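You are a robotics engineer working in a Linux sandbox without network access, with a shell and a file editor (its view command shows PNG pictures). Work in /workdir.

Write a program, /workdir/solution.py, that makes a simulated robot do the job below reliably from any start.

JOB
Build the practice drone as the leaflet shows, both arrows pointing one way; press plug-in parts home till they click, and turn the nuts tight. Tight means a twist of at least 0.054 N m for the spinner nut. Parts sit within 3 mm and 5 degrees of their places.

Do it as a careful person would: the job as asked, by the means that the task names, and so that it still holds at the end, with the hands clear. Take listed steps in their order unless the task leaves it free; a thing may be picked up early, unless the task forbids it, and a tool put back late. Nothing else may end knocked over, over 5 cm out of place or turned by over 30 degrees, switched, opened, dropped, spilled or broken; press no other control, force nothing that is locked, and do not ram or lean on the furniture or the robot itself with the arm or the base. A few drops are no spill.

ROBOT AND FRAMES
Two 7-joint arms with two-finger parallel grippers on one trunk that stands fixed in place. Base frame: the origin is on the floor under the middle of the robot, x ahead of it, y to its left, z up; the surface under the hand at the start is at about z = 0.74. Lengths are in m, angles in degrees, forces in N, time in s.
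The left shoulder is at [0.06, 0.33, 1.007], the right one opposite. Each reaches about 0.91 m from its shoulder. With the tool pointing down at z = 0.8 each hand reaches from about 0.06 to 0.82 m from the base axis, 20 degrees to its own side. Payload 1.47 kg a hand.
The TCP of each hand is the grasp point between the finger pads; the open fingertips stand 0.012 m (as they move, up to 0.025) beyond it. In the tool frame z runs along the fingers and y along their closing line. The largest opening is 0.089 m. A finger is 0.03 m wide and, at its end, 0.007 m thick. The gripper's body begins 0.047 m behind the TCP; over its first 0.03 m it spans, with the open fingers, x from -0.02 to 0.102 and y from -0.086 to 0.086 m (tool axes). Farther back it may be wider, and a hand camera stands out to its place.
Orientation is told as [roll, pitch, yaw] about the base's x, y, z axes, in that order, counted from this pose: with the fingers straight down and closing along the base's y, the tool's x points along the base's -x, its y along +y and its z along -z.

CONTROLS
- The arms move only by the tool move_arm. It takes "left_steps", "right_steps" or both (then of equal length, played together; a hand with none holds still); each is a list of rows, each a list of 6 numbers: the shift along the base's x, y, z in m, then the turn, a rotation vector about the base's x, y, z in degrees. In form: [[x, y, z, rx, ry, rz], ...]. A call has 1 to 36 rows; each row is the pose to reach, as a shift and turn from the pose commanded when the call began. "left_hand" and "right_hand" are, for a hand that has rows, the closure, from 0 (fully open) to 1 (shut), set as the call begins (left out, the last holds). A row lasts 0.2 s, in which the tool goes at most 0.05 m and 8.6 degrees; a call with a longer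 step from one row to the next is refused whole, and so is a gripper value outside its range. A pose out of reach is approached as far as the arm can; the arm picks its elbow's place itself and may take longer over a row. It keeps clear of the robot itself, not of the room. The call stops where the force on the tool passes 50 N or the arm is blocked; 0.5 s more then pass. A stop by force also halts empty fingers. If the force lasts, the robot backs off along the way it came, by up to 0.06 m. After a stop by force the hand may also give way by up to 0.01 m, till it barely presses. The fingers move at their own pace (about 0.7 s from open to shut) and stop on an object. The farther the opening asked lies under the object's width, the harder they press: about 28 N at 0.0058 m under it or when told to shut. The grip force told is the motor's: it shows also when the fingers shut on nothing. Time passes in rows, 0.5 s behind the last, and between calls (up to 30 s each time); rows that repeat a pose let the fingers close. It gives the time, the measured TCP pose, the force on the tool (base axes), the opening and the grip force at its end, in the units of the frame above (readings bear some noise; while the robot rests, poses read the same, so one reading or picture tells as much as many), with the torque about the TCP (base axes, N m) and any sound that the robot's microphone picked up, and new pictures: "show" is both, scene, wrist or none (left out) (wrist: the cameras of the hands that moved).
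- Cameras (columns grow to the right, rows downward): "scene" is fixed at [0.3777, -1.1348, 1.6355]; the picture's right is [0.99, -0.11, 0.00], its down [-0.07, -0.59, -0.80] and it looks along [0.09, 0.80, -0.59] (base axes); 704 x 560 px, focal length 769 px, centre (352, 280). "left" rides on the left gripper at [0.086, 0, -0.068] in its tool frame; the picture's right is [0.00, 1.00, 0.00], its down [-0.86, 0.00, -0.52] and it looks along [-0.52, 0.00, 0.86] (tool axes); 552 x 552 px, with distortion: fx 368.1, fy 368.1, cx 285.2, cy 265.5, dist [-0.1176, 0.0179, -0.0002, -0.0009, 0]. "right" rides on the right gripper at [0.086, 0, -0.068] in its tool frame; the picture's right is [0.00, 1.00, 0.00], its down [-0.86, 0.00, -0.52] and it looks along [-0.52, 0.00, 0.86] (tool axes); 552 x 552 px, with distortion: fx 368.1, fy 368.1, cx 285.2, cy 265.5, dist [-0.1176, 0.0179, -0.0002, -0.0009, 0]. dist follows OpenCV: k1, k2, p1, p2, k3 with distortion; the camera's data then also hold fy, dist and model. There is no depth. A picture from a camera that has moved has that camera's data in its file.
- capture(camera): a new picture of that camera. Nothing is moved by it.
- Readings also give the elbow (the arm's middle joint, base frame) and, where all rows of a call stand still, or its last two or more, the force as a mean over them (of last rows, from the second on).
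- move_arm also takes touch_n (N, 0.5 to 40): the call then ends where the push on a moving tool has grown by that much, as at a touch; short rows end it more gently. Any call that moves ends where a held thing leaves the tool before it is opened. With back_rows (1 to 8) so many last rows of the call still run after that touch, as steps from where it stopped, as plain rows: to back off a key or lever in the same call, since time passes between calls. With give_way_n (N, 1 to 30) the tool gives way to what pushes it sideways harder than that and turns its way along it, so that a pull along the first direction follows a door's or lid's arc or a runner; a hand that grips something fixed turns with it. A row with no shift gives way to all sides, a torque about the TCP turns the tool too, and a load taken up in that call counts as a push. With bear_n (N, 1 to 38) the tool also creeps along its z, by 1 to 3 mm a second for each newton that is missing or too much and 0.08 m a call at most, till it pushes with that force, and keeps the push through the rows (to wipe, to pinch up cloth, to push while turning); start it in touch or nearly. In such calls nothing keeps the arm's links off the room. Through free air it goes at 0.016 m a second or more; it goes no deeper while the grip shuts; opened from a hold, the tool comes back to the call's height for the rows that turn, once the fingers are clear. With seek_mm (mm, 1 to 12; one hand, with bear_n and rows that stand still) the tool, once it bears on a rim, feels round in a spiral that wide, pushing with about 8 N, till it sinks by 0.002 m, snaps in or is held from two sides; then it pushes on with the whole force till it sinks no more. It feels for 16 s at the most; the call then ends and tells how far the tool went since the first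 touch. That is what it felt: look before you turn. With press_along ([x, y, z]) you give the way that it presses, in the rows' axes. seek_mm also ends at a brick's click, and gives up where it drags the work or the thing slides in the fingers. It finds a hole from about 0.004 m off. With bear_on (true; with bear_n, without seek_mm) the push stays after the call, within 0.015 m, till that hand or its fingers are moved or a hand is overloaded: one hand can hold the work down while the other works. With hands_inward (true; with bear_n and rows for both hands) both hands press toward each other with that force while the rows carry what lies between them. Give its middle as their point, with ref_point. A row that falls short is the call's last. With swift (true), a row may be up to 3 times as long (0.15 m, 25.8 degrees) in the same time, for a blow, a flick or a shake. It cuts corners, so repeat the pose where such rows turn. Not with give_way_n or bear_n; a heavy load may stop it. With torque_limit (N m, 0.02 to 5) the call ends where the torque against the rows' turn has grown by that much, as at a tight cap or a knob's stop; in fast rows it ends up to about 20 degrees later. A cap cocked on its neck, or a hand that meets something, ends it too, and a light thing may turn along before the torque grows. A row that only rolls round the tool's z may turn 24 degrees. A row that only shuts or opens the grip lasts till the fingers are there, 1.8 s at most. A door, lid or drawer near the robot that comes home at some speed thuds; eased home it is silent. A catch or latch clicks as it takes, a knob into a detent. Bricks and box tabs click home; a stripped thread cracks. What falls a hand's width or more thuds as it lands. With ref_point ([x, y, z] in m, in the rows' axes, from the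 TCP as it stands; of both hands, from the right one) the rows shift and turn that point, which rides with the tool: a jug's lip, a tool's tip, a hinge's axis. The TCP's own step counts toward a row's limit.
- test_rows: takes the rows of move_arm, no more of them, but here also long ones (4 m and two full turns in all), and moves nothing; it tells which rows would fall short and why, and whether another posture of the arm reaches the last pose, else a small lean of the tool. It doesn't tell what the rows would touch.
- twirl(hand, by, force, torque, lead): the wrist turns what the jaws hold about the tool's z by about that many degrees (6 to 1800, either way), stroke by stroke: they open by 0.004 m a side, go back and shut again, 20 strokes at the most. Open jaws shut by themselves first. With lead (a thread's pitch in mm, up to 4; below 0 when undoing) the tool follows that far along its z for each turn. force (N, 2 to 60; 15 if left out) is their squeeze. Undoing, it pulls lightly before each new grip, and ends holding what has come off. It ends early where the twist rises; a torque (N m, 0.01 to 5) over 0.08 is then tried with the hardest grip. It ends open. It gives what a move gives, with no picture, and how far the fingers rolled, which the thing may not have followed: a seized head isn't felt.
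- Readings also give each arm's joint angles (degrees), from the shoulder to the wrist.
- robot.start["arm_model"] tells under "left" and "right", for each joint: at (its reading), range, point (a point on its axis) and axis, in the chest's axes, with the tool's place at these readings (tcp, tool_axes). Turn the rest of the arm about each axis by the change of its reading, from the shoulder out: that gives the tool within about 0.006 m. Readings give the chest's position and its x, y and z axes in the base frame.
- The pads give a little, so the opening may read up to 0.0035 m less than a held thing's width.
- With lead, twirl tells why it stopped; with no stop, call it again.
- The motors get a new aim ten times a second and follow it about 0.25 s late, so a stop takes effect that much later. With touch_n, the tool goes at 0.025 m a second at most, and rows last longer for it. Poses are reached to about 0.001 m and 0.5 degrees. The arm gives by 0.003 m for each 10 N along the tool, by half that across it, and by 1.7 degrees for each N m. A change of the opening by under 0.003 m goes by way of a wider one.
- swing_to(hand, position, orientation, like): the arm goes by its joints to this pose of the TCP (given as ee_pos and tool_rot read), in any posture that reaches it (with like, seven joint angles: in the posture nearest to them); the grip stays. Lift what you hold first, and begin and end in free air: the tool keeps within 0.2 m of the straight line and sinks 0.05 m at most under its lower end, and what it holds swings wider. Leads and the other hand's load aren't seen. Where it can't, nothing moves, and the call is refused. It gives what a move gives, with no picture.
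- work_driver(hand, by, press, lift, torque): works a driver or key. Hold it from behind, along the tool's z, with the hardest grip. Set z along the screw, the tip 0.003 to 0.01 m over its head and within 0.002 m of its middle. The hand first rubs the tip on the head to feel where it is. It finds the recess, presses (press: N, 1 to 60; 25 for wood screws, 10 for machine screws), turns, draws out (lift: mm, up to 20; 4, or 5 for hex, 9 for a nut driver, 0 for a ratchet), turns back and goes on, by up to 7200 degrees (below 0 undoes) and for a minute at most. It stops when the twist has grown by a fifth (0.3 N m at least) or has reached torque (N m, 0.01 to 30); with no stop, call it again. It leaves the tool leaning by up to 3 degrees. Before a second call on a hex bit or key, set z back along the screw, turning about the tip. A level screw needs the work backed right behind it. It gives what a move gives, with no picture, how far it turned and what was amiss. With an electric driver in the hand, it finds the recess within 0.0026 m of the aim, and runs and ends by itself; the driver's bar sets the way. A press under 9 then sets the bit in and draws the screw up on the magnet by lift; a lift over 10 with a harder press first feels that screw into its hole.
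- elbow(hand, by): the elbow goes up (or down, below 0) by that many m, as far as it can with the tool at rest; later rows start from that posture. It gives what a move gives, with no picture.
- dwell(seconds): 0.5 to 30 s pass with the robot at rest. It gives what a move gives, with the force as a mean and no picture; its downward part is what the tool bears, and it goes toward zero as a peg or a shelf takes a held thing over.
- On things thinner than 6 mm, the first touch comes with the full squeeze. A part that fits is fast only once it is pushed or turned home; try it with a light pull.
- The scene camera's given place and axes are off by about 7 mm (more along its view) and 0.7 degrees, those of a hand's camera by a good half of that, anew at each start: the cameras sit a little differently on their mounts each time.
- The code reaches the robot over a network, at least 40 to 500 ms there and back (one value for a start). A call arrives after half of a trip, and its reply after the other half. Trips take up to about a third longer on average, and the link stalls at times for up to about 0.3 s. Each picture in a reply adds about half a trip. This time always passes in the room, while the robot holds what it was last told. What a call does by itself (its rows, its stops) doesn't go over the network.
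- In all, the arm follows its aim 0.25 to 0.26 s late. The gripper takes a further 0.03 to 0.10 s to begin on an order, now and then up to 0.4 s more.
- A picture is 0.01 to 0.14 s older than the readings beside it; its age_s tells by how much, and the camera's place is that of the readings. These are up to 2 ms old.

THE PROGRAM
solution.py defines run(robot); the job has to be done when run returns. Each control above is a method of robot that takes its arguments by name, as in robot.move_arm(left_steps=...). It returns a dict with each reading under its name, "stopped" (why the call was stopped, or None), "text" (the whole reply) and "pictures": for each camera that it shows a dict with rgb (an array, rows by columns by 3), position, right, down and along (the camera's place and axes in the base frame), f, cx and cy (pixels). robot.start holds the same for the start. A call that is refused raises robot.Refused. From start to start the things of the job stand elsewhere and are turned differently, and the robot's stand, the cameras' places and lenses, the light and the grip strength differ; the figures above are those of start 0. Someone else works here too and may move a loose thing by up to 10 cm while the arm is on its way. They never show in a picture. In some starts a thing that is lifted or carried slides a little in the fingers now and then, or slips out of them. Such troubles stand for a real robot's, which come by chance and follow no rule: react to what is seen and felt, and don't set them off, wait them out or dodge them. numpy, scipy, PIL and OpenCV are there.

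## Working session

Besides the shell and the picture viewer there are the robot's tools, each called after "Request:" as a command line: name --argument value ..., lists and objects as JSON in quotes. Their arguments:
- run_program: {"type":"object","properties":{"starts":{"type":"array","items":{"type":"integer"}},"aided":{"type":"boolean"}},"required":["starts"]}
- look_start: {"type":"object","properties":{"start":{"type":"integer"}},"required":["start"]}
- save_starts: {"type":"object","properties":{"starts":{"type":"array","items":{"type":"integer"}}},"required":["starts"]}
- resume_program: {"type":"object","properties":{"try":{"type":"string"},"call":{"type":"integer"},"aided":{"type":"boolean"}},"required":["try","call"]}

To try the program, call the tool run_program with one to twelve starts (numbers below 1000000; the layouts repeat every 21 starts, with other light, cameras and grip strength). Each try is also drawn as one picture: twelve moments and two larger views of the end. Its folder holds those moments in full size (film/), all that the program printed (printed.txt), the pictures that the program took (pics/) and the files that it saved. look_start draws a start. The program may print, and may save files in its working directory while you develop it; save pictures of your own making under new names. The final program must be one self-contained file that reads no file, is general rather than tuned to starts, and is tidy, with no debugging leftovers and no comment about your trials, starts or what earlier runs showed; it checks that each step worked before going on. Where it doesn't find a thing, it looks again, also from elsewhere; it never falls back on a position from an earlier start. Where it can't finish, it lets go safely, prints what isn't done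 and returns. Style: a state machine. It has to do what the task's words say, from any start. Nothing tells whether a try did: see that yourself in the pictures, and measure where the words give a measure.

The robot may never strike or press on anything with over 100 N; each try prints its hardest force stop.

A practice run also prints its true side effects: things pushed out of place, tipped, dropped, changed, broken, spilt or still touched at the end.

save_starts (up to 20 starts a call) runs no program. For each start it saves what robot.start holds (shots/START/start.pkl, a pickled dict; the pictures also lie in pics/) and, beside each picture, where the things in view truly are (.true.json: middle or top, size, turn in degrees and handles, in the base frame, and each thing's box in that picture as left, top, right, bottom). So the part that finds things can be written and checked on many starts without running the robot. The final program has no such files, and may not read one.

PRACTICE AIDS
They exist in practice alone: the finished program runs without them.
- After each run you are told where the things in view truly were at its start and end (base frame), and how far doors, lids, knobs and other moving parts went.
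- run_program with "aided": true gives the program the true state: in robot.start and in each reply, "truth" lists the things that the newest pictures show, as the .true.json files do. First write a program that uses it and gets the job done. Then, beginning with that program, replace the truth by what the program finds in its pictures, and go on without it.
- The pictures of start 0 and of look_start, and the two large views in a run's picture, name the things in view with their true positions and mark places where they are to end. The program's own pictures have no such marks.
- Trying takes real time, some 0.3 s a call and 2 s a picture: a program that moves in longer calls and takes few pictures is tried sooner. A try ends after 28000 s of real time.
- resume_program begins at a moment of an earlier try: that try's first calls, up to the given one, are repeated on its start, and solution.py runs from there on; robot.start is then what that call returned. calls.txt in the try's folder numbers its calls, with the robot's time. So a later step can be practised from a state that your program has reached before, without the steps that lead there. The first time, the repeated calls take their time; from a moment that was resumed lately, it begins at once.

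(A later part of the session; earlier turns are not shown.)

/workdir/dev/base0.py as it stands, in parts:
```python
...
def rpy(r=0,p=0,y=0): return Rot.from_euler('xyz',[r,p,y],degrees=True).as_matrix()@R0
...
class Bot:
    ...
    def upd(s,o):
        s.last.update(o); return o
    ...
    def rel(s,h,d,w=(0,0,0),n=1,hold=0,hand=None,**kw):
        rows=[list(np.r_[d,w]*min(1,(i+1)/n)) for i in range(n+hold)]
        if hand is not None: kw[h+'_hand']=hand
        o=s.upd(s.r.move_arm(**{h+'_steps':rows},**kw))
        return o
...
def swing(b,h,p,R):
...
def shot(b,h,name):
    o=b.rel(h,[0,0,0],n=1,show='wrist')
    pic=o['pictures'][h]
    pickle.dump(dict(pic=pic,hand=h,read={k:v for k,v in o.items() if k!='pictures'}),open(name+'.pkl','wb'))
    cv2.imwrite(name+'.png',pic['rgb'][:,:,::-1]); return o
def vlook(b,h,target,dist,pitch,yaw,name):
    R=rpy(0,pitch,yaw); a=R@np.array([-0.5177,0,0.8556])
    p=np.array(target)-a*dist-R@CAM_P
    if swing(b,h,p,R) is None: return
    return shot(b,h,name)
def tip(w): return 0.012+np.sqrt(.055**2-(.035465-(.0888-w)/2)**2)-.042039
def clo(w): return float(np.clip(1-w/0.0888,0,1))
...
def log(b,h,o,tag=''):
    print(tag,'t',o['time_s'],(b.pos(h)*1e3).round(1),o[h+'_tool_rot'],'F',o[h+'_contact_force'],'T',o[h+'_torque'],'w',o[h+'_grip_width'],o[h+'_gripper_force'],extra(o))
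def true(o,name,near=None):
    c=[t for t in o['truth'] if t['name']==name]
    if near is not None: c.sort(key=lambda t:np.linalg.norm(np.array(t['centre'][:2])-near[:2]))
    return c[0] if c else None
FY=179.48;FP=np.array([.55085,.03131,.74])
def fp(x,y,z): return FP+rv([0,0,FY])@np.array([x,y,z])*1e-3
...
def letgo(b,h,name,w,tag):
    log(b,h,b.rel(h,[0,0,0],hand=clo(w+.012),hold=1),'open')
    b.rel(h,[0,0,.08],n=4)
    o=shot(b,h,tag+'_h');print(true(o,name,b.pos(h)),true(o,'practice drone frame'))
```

Request:
run_program --starts '[0]' --aided true

```text
start 0: the program ran to its end; ended at 140 s after 75 calls; force stops 0; side effects: none; picture: runs/007_start0/film.png
truly, at the start (base frame, m): practice drone frame middle [0.551, 0.032, 0.761], turned 179.0 degrees; black propeller middle [0.612, 0.5, 0.761], turned 15.0 degrees; orange propeller middle [0.639, 0.395, 0.761], turned 15.0 degrees; black propeller middle [0.626, 0.447, 0.761], turned 15.0 degrees; orange propeller middle [0.653, 0.343, 0.761], turned 15.0 degrees; red motor middle [0.35, 0.47, 0.763], turned -163.0 degrees; green motor middle [0.46, 0.542, 0.763], turned -59.0 degrees; blue motor middle [0.602, 0.26, 0.763], turned -10.0 degrees; yellow motor middle [0.4, 0.606, 0.763], turned -96.0 degrees; spinner nut middle [0.392, -0.101, 0.751], turned 153.0 degrees; spinner nut middle [0.401, 0.048, 0.751], turned -93.0 degrees; spinner nut middle [0.365, -0.371, 0.751], turned -77.0 degrees; spinner nut middle [0.475, -0.284, 0.759], turned 132.0 degrees; flight controller middle [0.409, -0.439, 0.749], turned -69.0 degrees; white canopy middle [0.736, -0.419, 0.753], turned -136.0 degrees; flight battery middle [0.604, -0.191, 0.752], turned 95.0 degrees
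truly, at the end (base frame, m): practice drone frame middle [0.551, 0.032, 0.761], turned 179.0 degrees; black propeller middle [0.612, 0.5, 0.761], turned 15.0 degrees; orange propeller middle [0.639, 0.395, 0.761], turned 15.0 degrees; black propeller middle [0.626, 0.447, 0.761], turned 15.0 degrees; orange propeller middle [0.653, 0.343, 0.761], turned 15.0 degrees; red motor middle [0.35, 0.47, 0.763], turned -163.0 degrees; green motor middle [0.46, 0.542, 0.763], turned -59.0 degrees; blue motor middle [0.602, 0.26, 0.763], turned -10.0 degrees; yellow motor middle [0.4, 0.606, 0.763], turned -96.0 degrees; spinner nut middle [0.392, -0.101, 0.751], turned 153.0 degrees; spinner nut middle [0.401, 0.048, 0.751], turned -93.0 degrees; spinner nut middle [0.365, -0.371, 0.751], turned -77.0 degrees; spinner nut middle [0.475, -0.284, 0.759], turned 132.0 degrees; flight controller middle [0.409, -0.439, 0.749], turned -69.0 degrees; white canopy middle [0.736, -0.419, 0.753], turned -136.0 degrees; flight battery middle [0.604, -0.191, 0.752], turned 95.0 degrees
2 0.1] 2.6 
creep touch    [ 0.   0.  -0.7] [0.1 0.2 0.1] 2.6 
creep slow     [-0.1  0.1  0.1] [0.1 0.2 0.1] 4.6 
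creep slow     [ 0.  -0.2 -0.3] [0.1 0.2 0.1] 4.6 
up             [0.  1.7 1.8] [0.1 0.1 0.1] 1.6 
swing t 72.0 ik [ 25.1  13.    0.   97.   -0.   70.  -64.8] 0.0 got [22.5, 13.1, 2.9, 96.7, -0.5, 70.3, -64.5] err mm [0.  0.4 0.3] [0.1 0.2 0.1] None
0.7999999999999972
swing t 73.6 ik [ 16.2  37.2   0.   62.6  -0.   80.2 -73.8] 0.0 got [15.6, 37.3, 0.8, 62.4, -0.5, 80.3, -73.7] err mm [ 0.7 -0.6 -0.3] [0. 0. 0.] None
still          [ 0.4 -0.1 -0.3] [0.  0.  0.1] 0.8 
fast down      [ 0.5  0.8 -1.2] [-0.   0.1  0.1] 1.2 
still          [ 0.5  0.8 -1. ] [0.  0.  0.1] 0.8 
still10        [ 0.5  0.8 -1. ] [0.  0.  0.1] 2.6 
dwell [ 0.6  0.8 -1. ]
fast up h3     [-0.4  1.3 -0.9] [0.  0.  0.1] 1.7 
slow down      [0.  0.  0.1] [0.  0.  0.1] 4.6 
slow up        [-0.1 -0.3 -0.4] [0.  0.  0.1] 4.6 
ease down      [-0.3 -0.1 -0.1] [0.  0.  0.1] 2.5 
ease up        [ 0.1  0.8 -0.8] [0.  0.  0.1] 2.3 
ease down      [-0.6 -0.3  0.1] [0.  0.  0.1] 2.5 
ease up        [0.5 0.3 0.1] [0.  0.  0.1] 2.4 
down           [-0.2 -0.3 -0.1] [-0.   0.1  0.1] 1.0 
dither         [ 0.2 -0.8  0.3] [0.  0.  0.1] 2.3 
down           [-0.5 -0.6 -0.8] [0.  0.  0.1] 1.0 
dither         [-0.7 -0.9 -0.6] [0.  0.  0.1] 2.2 
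tiny [3. 0. 0.] [ 0.2  0.2 -1. ] [0.  0.  0.1] 1.0 
tiny [3. 0. 0.] [ 0.   0.2 -0.8] [0.  0.  0.1] 1.0 
tiny [3. 0. 0.] [-0.3  0.2 -0.9] [0.  0.  0.1] 1.0 
tiny [3. 0. 0.] [-0.6  0.2 -0.9] [0.  0.  0.1] 1.0 
tiny [-3.  0.  0.] [-0.3  0.2 -0.9] [0.  0.  0.1] 1.0 
tiny [-3.  0.  0.] [ 0.   0.2 -0.9] [0.  0.  0.1] 0.9 
tiny [-3.  0.  0.] [ 0.3  0.1 -0.9] [0.  0.  0.1] 1.0 
tiny [-3.  0.  0.] [-0.6  0.4  0.4] [0.  0.  0.1] 1.0 
tiny [0. 3. 0.] [-0.5  0.1  0.3] [0.  0.  0.1] 1.0 
tiny [0. 3. 0.] [-0.6 -0.4 -0.9] [0.  0.  0.1] 1.0 
tiny [0. 3. 0.] [-0.5 -0.7 -0.8] [0.  0.  0.1] 1.0 
tiny [ 0. -3.  0.] [-0.5 -0.4 -0.8] [0.  0.  0.1] 1.0 
tiny [ 0. -3.  0.] [-0.5 -0.1 -0.8] [0.  0.  0.1] 1.0 
tiny [ 0. -3.  0.] [-0.3 -0.2 -0.5] [0.  0.  0.1] 1.0 
creep          [ 0.1 -0.3 -0.5] [0.  0.  0.1] 2.6 
creep touch    [ 0.3 -0.1  0.3] [0.  0.  0.1] 2.6 
creep slow     [ 0.1 -0.8 -0.7] [0.  0.  0.1] 4.6 
creep slow     [ 0.4  0.  -0.2] [0.  0.  0.1] 4.6 
up             [-0.3  1.6  0.8] [0.  0.  0.1] 1.5 
swing t 140.3 ik [ 16.2  37.4   0.   60.7  -0.   81.9 -73.8] 0.0 got [15.3, 37.3, 1.5, 60.9, -0.9, 81.9, -73.4] err mm [-0.4  0.1 -0.3] [0.  0.  0.1] None
0.8000000000000114
```

```bash
cd /workdir; head -42 runs/007_start0/printed.txt | cut -c1-200
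```

```text
swing t 2.9 ik [-26.6 -18.4   0.  130.2  -0.   68.3  63.4] 0.0 got [-26.6, -18.3, 0.0, 130.0, 0.2, 68.4, 63.3] err mm [ 0.1 -0.3 -0.6] [-0.2  0.1 -0. ] None
swing t 5.3 ik [ 25.1  13.2   0.   98.3  -0.   68.5 -64.8] 0.0 got [29.3, 13.4, -4.8, 98.1, 1.3, 68.7, -65.8] err mm [ 0.1 -0.6 -0.2] [0.1 0.2 0. ] None
still          [-0.2 -0.5  0. ] [0.1 0.2 0.1] 0.8 
fast down      [ 0.6 -1.8  0.1] [0.1 0.2 0.1] 1.2 
still          [ 0.5 -2.1  0.1] [0.1 0.2 0.1] 0.8 
still10        [ 0.5 -2.   0.1] [0.1 0.2 0.1] 2.6 
dwell [ 0.5 -2.1  0.1]
fast up h3     [ 0.1 -1.2  0.1] [0.1 0.2 0.1] 1.8 
slow down      [ 0.8  0.1 -0.3] [0.1 0.2 0.1] 4.6 
slow up        [-0.1  0.1  0.1] [0.1 0.2 0.1] 4.6 
ease down      [-0.2 -1.   0.7] [0.1 0.2 0.1] 2.4 
ease up        [ 0.   0.3 -0.2] [0.1 0.2 0.1] 2.4 
ease down      [-0.3  0.  -0.2] [0.1 0.2 0.1] 2.4 
ease up        [ 0.3  0.1 -0.4] [0.1 0.2 0.1] 2.4 
down           [0.3 0.4 0.6] [0.1 0.2 0.1] 1.0 
dither         [ 0.5 -0.1  0.1] [0.1 0.2 0.1] 2.2 
down           [0.7 0.7 1. ] [0.1 0.2 0.1] 1.0 
dither         [ 0.1  0.  -0.2] [0.1 0.2 0.1] 2.2 
tiny [3. 0. 0.] [-0.3  0.  -0.4] [0.1 0.2 0.1] 0.9 
tiny [3. 0. 0.] [-0.6  0.  -0.4] [0.1 0.2 0.1] 1.0 
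tiny [3. 0. 0.] [-0.9  0.  -0.4] [0.1 0.2 0.1] 1.0 
tiny [3. 0. 0.] [ 0.1 -0.2 -0.1] [0.1 0.2 0.1] 1.0 
tiny [-3.  0.  0.] [ 0.3 -0.1 -0.1] [0.1 0.2 0.1] 1.0 
tiny [-3.  0.  0.] [-0.5  0.   0. ] [0.1 0.2 0.1] 1.0 
tiny [-3.  0.  0.] [-0.2  0.  -0.1] [0.1 0.2 0.1] 1.0 
tiny [-3.  0.  0.] [ 0.1  0.  -0.1] [0.1 0.2 0.1] 1.0 
tiny [0. 3. 0.] [ 0.1 -0.3 -0.1] [0.1 0.2 0.1] 1.0 
tiny [0. 3. 0.] [ 0.1 -0.6 -0.1] [0.1 0.2 0.1] 1.0 
tiny [0. 3. 0.] [ 0.1  0.2 -0.2] [0.1 0.2 0.1] 1.0 
tiny [ 0. -3.  0.] [ 0.1  0.4 -0.2] [0.1 0.2 0.1] 0.9 
tiny [ 0. -3.  0.] [ 0.1 -0.2  0.1] [0.1 0.2 0.1] 1.1 
tiny [ 0. -3.  0.] [0.1 0.2 0.1] [0.1 0.2 0.1] 1.0 
creep          [ 0.  -0.2 -0.8] [0.1 0.2 0.1] 2.6 
creep touch    [ 0.   0.  -0.7] [0.1 0.2 0.1] 2.6 
creep slow     [-0.1  0.1  0.1] [0.1 0.2 0.1] 4.6 
creep slow     [ 0.  -0.2 -0.3] [0.1 0.2 0.1] 4.6 
up             [0.  1.7 1.8] [0.1 0.1 0.1] 1.6 
swing t 72.0 ik [ 25.1  13.    0.   97.   -0.   70.  -64.8] 0.0 got [22.5, 13.1, 2.9, 96.7, -0.5, 70.3, -64.5] err mm [0.  0.4 0.3] [0.1 0.2 0.1] None
0.7999999999999972
swing t 73.6 ik [ 16.2  37.2   0.   62.6  -0.   80.2 -73.8] 0.0 got [15.6, 37.3, 0.8, 62.4, -0.5, 80.3, -73.7] err mm [ 0.7 -0.6 -0.3] [0. 0. 0.] None
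still          [ 0.4 -0.1 -0.3] [0.  0.  0.1] 0.8 
fast down      [ 0.5  0.8 -1.2] [-0.   0.1  0.1] 1.2 
```

```bash
cd /workdir; cat >> dev/base0.py <<'E'
CMD={}
def sw(b,h,p,R):
    o=swing(b,h,np.array(p,float),R);CMD[h]=np.array(p,float);return o
def to(b,h,p,step=.02,slow=.003,**kw):
    d=np.array(p)-CMD[h];L=np.linalg.norm(d);s=[0];v=slow
    while s[-1]<L: s.append(s[-1]+v); v=min(step,v*1.3) if len(s)>3 else v
    f=[1-x/s[-1] for x in s[-2::-1]]
    o=b.upd(b.r.move_arm(**{h+'_steps':[list(d*x)+[0,0,0] for x in f]},**kw));CMD[h]=np.array(p,float);return o
def pick2(b,h,name,xy,dyaw,w,th,tag,views=(),yaw=None,gap=.016):
    sw(b,h,[xy[0],xy[1],0.92],rpy(0,0,-90))
    o=shot(b,h,tag+'_a');t=true(o,name,np.array(xy));c=np.array(t['centre'])
    for k,(pi,ya,d) in enumerate(views): vlook(b,h,c+[0,0,.01],d,pi,ya,f'{tag}_v{k}')
    for i in range(2):
        y=t['yaw']+dyaw if yaw is None else yaw
        z=t['foot_top_z'][0]+th+tip(w)
        sw(b,h,[c[0],c[1],z+.05],rpy(0,0,y));b.rel(h,[0,0,0],hand=clo(w+gap))
        o=shot(b,h,tag+'_b');t=true(o,name,c);c2=np.array(t['centre']);print(t)
        if np.linalg.norm(c2-c)<.001: break
        c=c2
    log(b,h,to(b,h,[c[0],c[1],z]),'down %.4f'%z)
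    log(b,h,b.rel(h,[0,0,0],hand=1,hold=1),'shut')
    shot(b,h,tag+'_c')
    log(b,h,to(b,h,[c[0],c[1],z+.012]),'lift')
    log(b,h,to(b,h,[c[0],c[1],z+.12]),'lift')
    o=shot(b,h,tag+'_d');print(true(o,name,c))
def over(b,h,name,goal,yaw,w,th,tag,above):
    g=goal+[0,0,th+tip(w)];R=rpy(0,0,yaw)
    sw(b,h,g+[0,0,.07],R)
    o=shot(b,h,tag+'_e');print(true(o,name,g))
    log(b,h,to(b,h,g+[0,0,above]),'over %s'%(g*1e3).round(1))
    shot(b,h,tag+'_f')
    return g
E
cat > dev/e6.py <<'E'
def run(robot):
    b=Bot(robot); t=time.time()
    swing(b,'right',[0.4,-0.5,1.0],rpy(0,0,-90))
    h='left'
    pick2(b,h,'blue motor',[.602,.26],-120,.028,.011,'blue');g=over(b,h,'blue motor',fp(106,-106,31),FY,.028,.011,'blue',.012)
    log(b,h,to(b,h,g-[0,0,.002],step=.001,slow=.001,touch_n=4),'touch')
    log(b,h,b.rel(h,[0,0,0],n=8,bear_n=10),'bear')
    letgo(b,h,'blue motor',.028,'blue')
    pick2(b,h,'green motor',[.46,.542],-120,.028,.011,'green');g=over(b,h,'green motor',fp(108.5,106,31),FY,.028,.011,'green',.012)
    log(b,h,to(b,h,g-[0,0,.002],step=.001,slow=.001,touch_n=4),'touch')
    log(b,h,b.rel(h,[0,0,0],n=2,bear_n=14,seek_mm=4),'seek')
    letgo(b,h,'green motor',.028,'green')
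    for name,xy,s,tag in (('orange propeller',[.653,.343],(106,106),'op'),('black propeller',[.626,.447],(106,-106),'bp')):
        pick2(b,h,name,xy,180,.0145,.0015,tag,views=[(31,180,.16),(0,90,.16),(-20,180,.17)],gap=.012)
        g=over(b,h,name,fp(*s,59),FY,.0145,.0015,tag,.022)
        for i in range(14):
            o=b.rel(h,[0,0,-.002],n=2,hold=2);log(b,h,o,'  step')
            if abs(o[h+'_contact_force'][2])>6: break
        letgo(b,h,name,.0145,tag)
    swing(b,'left',[0.4,0.5,1.0],rpy(0,0,-90))
    h='right'
    pick2(b,h,'spinner nut',[.392,-.101],0,.016,.002,'n1',yaw=-135,gap=.012);g=over(b,h,'spinner nut',fp(106,106,68),180,.016,.002,'n1',.013)
    for i in range(14):
        o=b.rel(h,[0,0,-.001],n=1,hold=2);log(b,h,o,'  step')
        if abs(o[h+'_contact_force'][2])>4: break
    o=shot(b,h,'n1_g');print(true(o,'spinner nut',g))
    print(time.time()-t)
E
cat dev/base0.py dev/e6.py > solution.py
```

```text
(no output)
```

Request:
run_program --starts '[0]' --aided true

```text
start 0: the program ran to its end; ended at 200 s after 130 calls; force stops 0; side effects: tq nut is still touched; tq prop is still touched; picture: runs/008_start0/film.png
truly, at the start (base frame, m): practice drone frame middle [0.551, 0.032, 0.761], turned 179.0 degrees; black propeller middle [0.612, 0.5, 0.761], turned 15.0 degrees; orange propeller middle [0.639, 0.395, 0.761], turned 15.0 degrees; black propeller middle [0.626, 0.447, 0.761], turned 15.0 degrees; orange propeller middle [0.653, 0.343, 0.761], turned 15.0 degrees; red motor middle [0.35, 0.47, 0.763], turned -163.0 degrees; green motor middle [0.46, 0.542, 0.763], turned -59.0 degrees; blue motor middle [0.602, 0.26, 0.763], turned -10.0 degrees; yellow motor middle [0.4, 0.606, 0.763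], turned -96.0 degrees; spinner nut middle [0.392, -0.101, 0.751], turned 153.0 degrees; spinner nut middle [0.401, 0.048, 0.751], turned -93.0 degrees; spinner nut middle [0.365, -0.371, 0.751], turned -77.0 degrees; spinner nut middle [0.475, -0.284, 0.759], turned 132.0 degrees; flight controller middle [0.409, -0.439, 0.749], turned -69.0 degrees; white canopy middle [0.736, -0.419, 0.753], turned -136.0 degrees; flight battery middle [0.604, -0.191, 0.752], turned 95.0 degrees
truly, at the end (base frame, m): practice drone frame middle [0.544, 0.027, 0.761], turned 180.0 degrees; black propeller middle [0.612, 0.499, 0.761], turned 15.0 degrees; orange propeller middle [0.639, 0.395, 0.761], turned 15.0 degrees; black propeller middle [0.439, 0.133, 0.805], turned 1.0 degrees; orange propeller middle [0.445, -0.054, 0.809], turned 44.0 degrees; green motor middle [0.441, -0.061, 0.8], turned -77.0 degrees; blue motor middle [0.439, 0.133, 0.794], turned -60.0 degrees; spinner nut middle [0.444, -0.072, 0.829], turned 108.0 degrees; spinner nut middle [0.401, 0.048, 0.751], turned -93.0 degrees; spinner nut middle [0.365, -0.371, 0.751], turned -77.0 degrees; spinner nut middle [0.475, -0.284, 0.759], turned 132.0 degrees; flight controller middle [0.409, -0.439, 0.749], turned -69.0 degrees; white canopy middle [0.736, -0.419, 0.753], turned -136.0 degrees; flight battery middle [0.604, -0.191, 0.752], turned 95.0 degrees; antenna mast middle [0.416, -0.306, 0.778], turned -123.0 degrees; small parts holder middle [0.468, -0.281, 0.75], turned -93.0 degrees
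18.4, -0.5, 130.1, -0.3, 68.3, 63.6] err mm [-0.1  0.4  0.6] [ 0.1  0.  -0. ] None
swing t 170.4 ik [ 34.6  -9.3   0.  135.2   0.   54.1 -55.4] 0.0 got [33.7, -9.2, 1.0, 135.1, -0.1, 54.2, -55.3] err mm [-0.1  0.4 -0.1] [-0.2 -0.   0.1] None
swing t 172.9 ik [ 34.6   2.5   0.  142.    0.   35.5 -10.4] 0.0 got [31.6, 2.6, 3.1, 141.7, -0.3, 35.9, -10.3] err mm [0.1 0.2 0.1] [-0.1  0.1  0.1] None
{'name': 'spinner nut', 'centre': [0.392, -0.101, 0.751], 'size': [0.016, 0.016, 0.022], 'yaw': 153.0, 'tilt': 0, 'foot_top_z': [0.74, 0.762]}
down 0.7670 t 177.6 [ 391.8 -100.9  766.5] [0.0, -0.2, -134.8] F [0.6, -0.2, 0.6] T [0.02, 0.02, 0.0] w 0.0273 0.1 
shut t 178.7 [ 391.7 -100.9  766.6] [0.0, -0.2, -134.8] F [-0.2, -0.5, -0.1] T [-0.05, -0.03, -0.03] w 0.0159 27.7 
lift t 181.0 [ 391.7 -101.1  779.3] [0.0, -0.2, -134.8] F [-0.5, -0.2, 0.0] T [0.05, -0.01, -0.01] w 0.0159 28.0 
lift t 184.0 [ 391.9 -100.9  886.7] [0.0, -0.3, -134.8] F [0.4, -1.1, -1.2] T [-0.03, 0.01, 0.02] w 0.0159 27.9 
{'name': 'spinner nut', 'centre': [0.392, -0.101, 0.872], 'size': [0.016, 0.016, 0.022], 'yaw': 153.0, 'tilt': 0, 'foot_top_z': [0.86, 0.883]}
swing t 186.5 ik [ 33.7   2.6   0.  124.6  -0.   52.8  33.7] 0.0 got [29.1, 2.8, 4.8, 124.5, -0.6, 52.7, 34.2] err mm [ 0.3  0.5 -0.4] [-0.2 -0.2  0.1] None
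{'name': 'spinner nut', 'centre': [0.444, -0.074, 0.89], 'size': [0.016, 0.016, 0.022], 'yaw': 107.0, 'tilt': 0, 'foot_top_z': [0.878, 0.901]}
over [443.9 -73.7 835. ] t 189.7 [443.7 -74.4 848.3] [0.2, 0.0, -179.9] F [-0.1, -0.2, 0.6] T [-0.02, 0.03, 0.02] w 0.0159 27.8 
  step t 191.8 [444.1 -74.2 847.7] [0.1, 0.0, -179.9] F [-0.3, -0.7, 0.8] T [0.02, 0.03, -0.03] w 0.0159 27.8 
  step t 193.0 [444.1 -73.8 847.1] [0.1, 0.0, -179.9] F [-0.9, 0.0, 1.9] T [0.03, 0.04, -0.04] w 0.0159 27.6 
  step t 194.2 [444.1 -73.7 846.6] [0.1, 0.0, -179.9] F [0.0, 0.7, 1.6] T [0.03, 0.01, -0.01] w 0.0159 28.4 
  step t 195.4 [444.4 -73.2 846. ] [0.0, 0.1, -179.9] F [0.6, 0.8, 3.1] T [0.04, 0.01, 0.01] w 0.0159 28.1 
  step t 196.6 [444.4 -73.2 845.2] [0.0, 0.1, -179.8] F [0.0, 1.0, 3.9] T [0.06, 0.03, -0.01] w 0.0159 28.2 
  step t 197.8 [444.  -72.5 844.6] [-0.1, 0.2, -179.8] F [-0.1, 1.3, 3.7] T [0.08, 0.03, -0.01] w 0.0159 27.6 
  step t 198.9 [444.5 -72.3 844. ] [-0.1, 0.2, -179.8] F [0.2, -0.2, 5.0] T [0.05, 0.05, 0.02] w 0.0159 27.7 
{'name': 'spinner nut', 'centre': [0.444, -0.072, 0.829], 'size': [0.016, 0.016, 0.022], 'yaw': 108.0, 'tilt': 0, 'foot_top_z': [0.817, 0.84]}
200.6201286315918
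```

```bash
cd /workdir; grep -v '^swing' runs/008_start0/printed.txt | sed "s/T \[[^]]*\]//; s/'size': \[[^]]*\], //g" | cut -c1-330 | head -75; tail -3 runs/008_start0/calls.txt
```

```text
{'name': 'blue motor', 'centre': [0.602, 0.26, 0.763], 'yaw': -10.0, 'tilt': 0, 'foot_top_z': [0.74, 0.786]}
down 0.7757 t 11.2 [602.5 260.7 775.6] [0.0, 0.0, -130.0] F [0.1, 0.4, 0.0]  w 0.0439 0.1 
shut t 12.4 [601.8 260.1 775.9] [0.1, 0.0, -130.1] F [-0.5, 0.3, 0.0]  w 0.0275 27.7 
lift t 14.7 [601.8 260.2 787.7] [0.1, 0.0, -130.1] F [0.2, -0.9, -0.8]  w 0.0275 27.7 
lift t 17.6 [601.5 260.  896.2] [0.1, 0.0, -130.1] F [-0.4, 0.2, -0.8]  w 0.0275 27.5 
{'name': 'blue motor', 'centre': [0.602, 0.26, 0.883], 'yaw': -10.0, 'tilt': 0, 'foot_top_z': [0.86, 0.906]}
{'name': 'blue motor', 'centre': [0.446, 0.138, 0.864], 'yaw': -60.0, 'tilt': 0, 'foot_top_z': [0.841, 0.887]}
over [445.8 138.3 806.7] t 23.6 [446.  139.1 818.1] [0.0, -0.2, 179.6] F [0.3, 0.1, -0.7]  w 0.0275 27.7 
touch t 26.9 [446.  138.1 811.7] [0.1, -0.2, 179.5] F [-0.2, 0.3, 0.0]  w 0.0275 28.0 stopped in row 10 (left hand): the force on the tool changed by as much as was asked; the commanded pose now lies on the row's line, as far along as the tool got
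bear t 29.1 [445.8 138.2 811.3] [0.1, -0.2, 179.5] F [-4.2, 3.3, 8.7]  w 0.0275 27.5 
open t 31.2 [445.6 138.3 811.2] [0.1, -0.2, 179.5] F [0.0, 0.8, -0.4]  w 0.0393 0.1 
{'name': 'blue motor', 'centre': [0.446, 0.139, 0.795], 'yaw': -60.0, 'tilt': 0, 'foot_top_z': [0.772, 0.818]} {'name': 'practice drone frame', 'centre': [0.551, 0.032, 0.761], 'yaw': 179.0, 'tilt': 0, 'foot_top_z': [0.74, 0.782]}
  6.210e+01] 0.0 got [-5.7, -0.2, -22.0, 125.2, -0.2, 54.9, 62.5] err mm [ 0.7 -1.1  0. ] [0.1 0.  0.1] None
{'name': 'green motor', 'centre': [0.46, 0.542, 0.763], 'yaw': -59.0, 'tilt': 0, 'foot_top_z': [0.74, 0.786]}
down 0.7757 t 44.5 [459.5 542.1 775.7] [0.1, 0.2, -179.1] F [0.1, 0.9, 0.5]  w 0.0437 0.1 
shut t 46.0 [459.7 542.2 775.9] [0.1, 0.2, -179.1] F [-0.5, -0.1, -0.1]  w 0.0278 28.0 
lift t 48.2 [459.6 542.4 787.1] [0.1, 0.2, -179.1] F [0.8, -0.1, -0.6]  w 0.0278 27.8 
lift t 51.2 [459.6 542.7 895.6] [0.1, 0.2, -179.1] F [0.3, -0.3, -0.4]  w 0.0278 28.2 
{'name': 'green motor', 'centre': [0.46, 0.542, 0.882], 'yaw': -59.0, 'tilt': 1, 'foot_top_z': [0.859, 0.906]}
{'name': 'green motor', 'centre': [0.441, -0.074, 0.864], 'yaw': -60.0, 'tilt': 1, 'foot_top_z': [0.841, 0.887]}
over [441.4 -73.7 806.7] t 57.5 [442.  -73.6 819.5] [0.0, -0.2, 179.5] F [-0.7, 0.6, -0.5]  w 0.0278 27.6 
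touch t 61.5 [442.2 -73.3 810.7] [0.0, -0.3, 179.5] F [-1.1, 0.6, 0.0]  w 0.0278 27.6 stopped in row 12 (left hand): the force on the tool changed by as much as was asked; the commanded pose now lies on the row's line, as far along as the tool got
seek t 63.5 [442.1 -73.2 806.6] [0.3, 0.0, 179.5] F [-0.7, 0.7, 0.0]  w 0.0278 27.9 the left tool went since the first touch: [0.0001, 0.0001, -0.0008] | heard: snap | stopped in row 2 (left hand): it sank and bears again, or is held from two sides; the commanded pose is now the measured one
open t 64.7 [442.1 -73.2 806.6] [0.3, 0.0, 179.5] F [0.6, 0.2, 0.3]  w 0.0396 0.1 
{'name': 'green motor', 'centre': [0.442, -0.073, 0.794], 'yaw': -60.0, 'tilt': 0, 'foot_top_z': [0.771, 0.817]} {'name': 'practice drone frame', 'centre': [0.55, 0.031, 0.761], 'yaw': 179.0, 'tilt': 0, 'foot_top_z': [0.74, 0.782]}
{'name': 'orange propeller', 'centre': [0.653, 0.343, 0.761], 'yaw': 15.0, 'tilt': 0, 'foot_top_z': [0.756, 0.765]}
down 0.7824 t 85.8 [653.  343.3 782.6] [-0.3, -0.1, -164.9] F [-0.4, -0.3, 0.5]  w 0.0261 0.0 
shut t 87.1 [652.9 343.3 782.7] [-0.3, -0.1, -164.9] F [0.3, -0.9, 0.1]  w 0.0162 28.2 
lift t 89.4 [653.  343.5 794.2] [-0.3, -0.1, -164.9] F [0.1, -0.5, -0.2]  w 0.0162 27.9 
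lift t 92.4 [652.8 343.6 902.7] [-0.3, -0.1, -164.9] F [0.2, 0.2, -0.1]  w 0.0162 28.4 
{'name': 'orange propeller', 'centre': [0.653, 0.344, 0.88], 'yaw': 14.0, 'tilt': 0, 'foot_top_z': [0.875, 0.884]}
{'name': 'orange propeller', 'centre': [0.443, -0.074, 0.873], 'yaw': -1.0, 'tilt': 1, 'foot_top_z': [0.868, 0.878]}
over [443.9 -73.7 825.4] t 98.3 [443.7 -73.4 847.5] [0.2, 0.1, 179.5] F [-1.0, -0.1, -0.5]  w 0.0162 28.0 
  step t 100.6 [443.8 -73.6 844.9] [0.2, 0.1, 179.5] F [0.4, -1.1, 0.5]  w 0.0162 28.3 
  step t 102.0 [443.9 -73.9 842.8] [0.2, 0.1, 179.5] F [0.2, -0.1, 0.0]  w 0.0162 28.2 
  step t 103.4 [443.8 -74.  842.6] [0.2, 0.1, 179.5] F [-0.3, 0.3, 0.6]  w 0.0162 28.0 
  step t 104.8 [443.7 -74.  842.4] [0.2, 0.1, 179.5] F [-3.1, 2.3, 7.7]  w 0.0162 28.4 
open t 106.5 [443.4 -73.4 842.1] [0.1, 0.0, 179.5] F [0.2, -0.5, 0.9]  w 0.0257 0.1 
{'name': 'orange propeller', 'centre': [0.442, -0.073, 0.805], 'yaw': 2.0, 'tilt': 0, 'foot_top_z': [0.8, 0.809]} {'name': 'practice drone frame', 'centre': [0.55, 0.031, 0.761], 'yaw': 179.0, 'tilt': 0, 'foot_top_z': [0.74, 0.782]}
{'name': 'black propeller', 'centre': [0.626, 0.447, 0.761], 'yaw': 15.0, 'tilt': 0, 'foot_top_z': [0.756, 0.765]}
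down 0.7824 t 129.7 [626.4 446.6 782.4] [-0.1, -0.2, -165.1] F [0.3, -0.1, 0.1]  w 0.0257 0.0 
shut t 130.9 [626.4 446.6 782.5] [-0.1, -0.2, -165.1] F [0.1, -0.5, 0.6]  w 0.016 28.0 
lift t 133.2 [626.  446.9 794.2] [-0.1, -0.2, -165.1] F [0.1, -0.6, 0.5]  w 0.016 27.8 
lift t 136.1 [625.8 447.8 902.9] [-0.1, -0.2, -165.1] F [-1.2, 0.2, 0.5]  w 0.016 27.8 
{'name': 'black propeller', 'centre': [0.625, 0.448, 0.881], 'yaw': 14.0, 'tilt': 0, 'foot_top_z': [0.876, 0.885]}
{'name': 'black propeller', 'centre': [0.445, 0.138, 0.873], 'yaw': -1.0, 'tilt': 0, 'foot_top_z': [0.869, 0.878]}
over [445.8 138.3 825.4] t 143.3 [445.6 139.1 847.5] [0.1, 0.1, 179.5] F [0.1, 0.0, 0.0]  w 0.016 27.7 
  step t 145.5 [445.6 137.9 845.7] [0.1, 0.1, 179.5] F [0.0, -0.5, 0.4]  w 0.016 28.0 
  step t 146.9 [445.6 138.  843.5] [0.1, 0.1, 179.5] F [-0.1, -0.3, -0.4]  w 0.016 27.8 
  step t 148.3 [444.9 138.1 841.4] [0.1, 0.1, 179.5] F [1.0, 0.4, -1.0]  w 0.016 28.1 
  step t 149.7 [445.7 138.7 840. ] [0.1, 0.1, 179.5] F [0.5, 0.2, -1.0]  w 0.016 27.6 
  step t 151.1 [445.5 138.5 837.1] [0.1, 0.0, 179.5] F [-1.1, 0.0, -0.9]  w 0.016 28.1 
  step t 152.5 [446.3 138.3 834.6] [0.1, 0.1, 179.5] F [-0.6, 0.5, -0.3]  w 0.016 28.1 
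  step t 153.9 [446.1 139.3 833.4] [0.1, 0.0, 179.5] F [0.4, 0.0, 0.1]  w 0.016 27.7 
  step t 155.3 [446.1 138.6 831.4] [0.1, 0.0, 179.5] F [0.2, 0.0, -0.6]  w 0.016 27.7 
  step t 156.7 [445.9 138.2 829.7] [0.1, 0.1, 179.5] F [-1.4, -0.3, 0.7]  w 0.016 27.7 
  step t 158.1 [446.  138.4 827.8] [0.1, 0.1, 179.5] F [0.4, 0.7, 0.4]  w 0.016 28.0 
  step t 159.5 [445.9 138.2 826.8] [0.1, 0.1, 179.5] F [-0.7, 0.5, 3.7]  w 0.016 28.1 heard: snap
  step t 160.9 [445.9 138.2 826.8] [0.1, 0.2, 179.5] F [-0.8, 1.6, 5.7]  w 0.016 27.9 
  step t 162.3 [445.9 138.1 826.8] [0.1, 0.2, 179.5] F [-2.6, 2.3, 10.4]  w 0.016 27.9 
open t 163.9 [446.1 138.1 826.8] [0.1, 0.0, 179.5] F [0.4, -0.4, -0.9]  w 0.0258 0.0 
{'name': 'black propeller', 'centre': [0.446, 0.138, 0.805], 'yaw': -1.0, 'tilt': 0, 'foot_top_z': [0.8, 0.809]} {'name': 'practice drone frame', 'centre': [0.55, 0.031, 0.761], 'yaw': 179.0, 'tilt': 0, 'foot_top_z': [0.74, 0.782]}
{'name': 'spinner nut', 'centre': [0.392, -0.101, 0.751], 'yaw': 153.0, 'tilt': 0, 'foot_top_z': [0.74, 0.762]}
down 0.7670 t 177.6 [ 391.8 -100.9  766.5] [0.0, -0.2, -134.8] F [0.6, -0.2, 0.6]  w 0.0273 0.1 
shut t 178.7 [ 391.7 -100.9  766.6] [0.0, -0.2, -134.8] F [-0.2, -0.5, -0.1]  w 0.0159 27.7 
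lift t 181.0 [ 391.7 -101.1  779.3] [0.0, -0.2, -134.8] F [-0.5, -0.2, 0.0]  w 0.0159 28.0 
lift t 184.0 [ 391.9 -100.9  886.7] [0.0, -0.3, -134.8] F [0.4, -1.1, -1.2]  w 0.0159 27.9 
{'name': 'spinner nut', 'centre': [0.392, -0.101, 0.872], 'yaw': 153.0, 'tilt': 0, 'foot_top_z': [0.86, 0.883]}
{'name': 'spinner nut', 'centre': [0.444, -0.074, 0.89], 'yaw': 107.0, 'tilt': 0, 'foot_top_z': [0.878, 0.901]}
over [443.9 -73.7 835. ] t 189.7 [443.7 -74.4 848.3] [0.2, 0.0, -179.9] F [-0.1, -0.2, 0.6]  w 0.0159 27.8 
  step t 191.8 [444.1 -74.2 847.7] [0.1, 0.0, -179.9] F [-0.3, -0.7, 0.8]  w 0.0159 27.8 
  step t 193.0 [444.1 -73.8 847.1] [0.1, 0.0, -179.9] F [-0.9, 0.0, 1.9]  w 0.0159 27.6 
  step t 194.2 [444.1 -73.7 846.6] [0.1, 0.0, -179.9] F [0.0, 0.7, 1.6]  w 0.0159 28.4 
  step t 195.4 [444.4 -73.2 846. ] [0.0, 0.1, -179.9] F [0.6, 0.8, 3.1]  w 0.0159 28.1 
  step t 196.6 [444.4 -73.2 845.2] [0.0, 0.1, -179.8] F [0.0, 1.0, 3.9]  w 0.0159 28.2 
128 197.8 s move_arm
129 198.9 s move_arm
130 199.8 s move_arm
```

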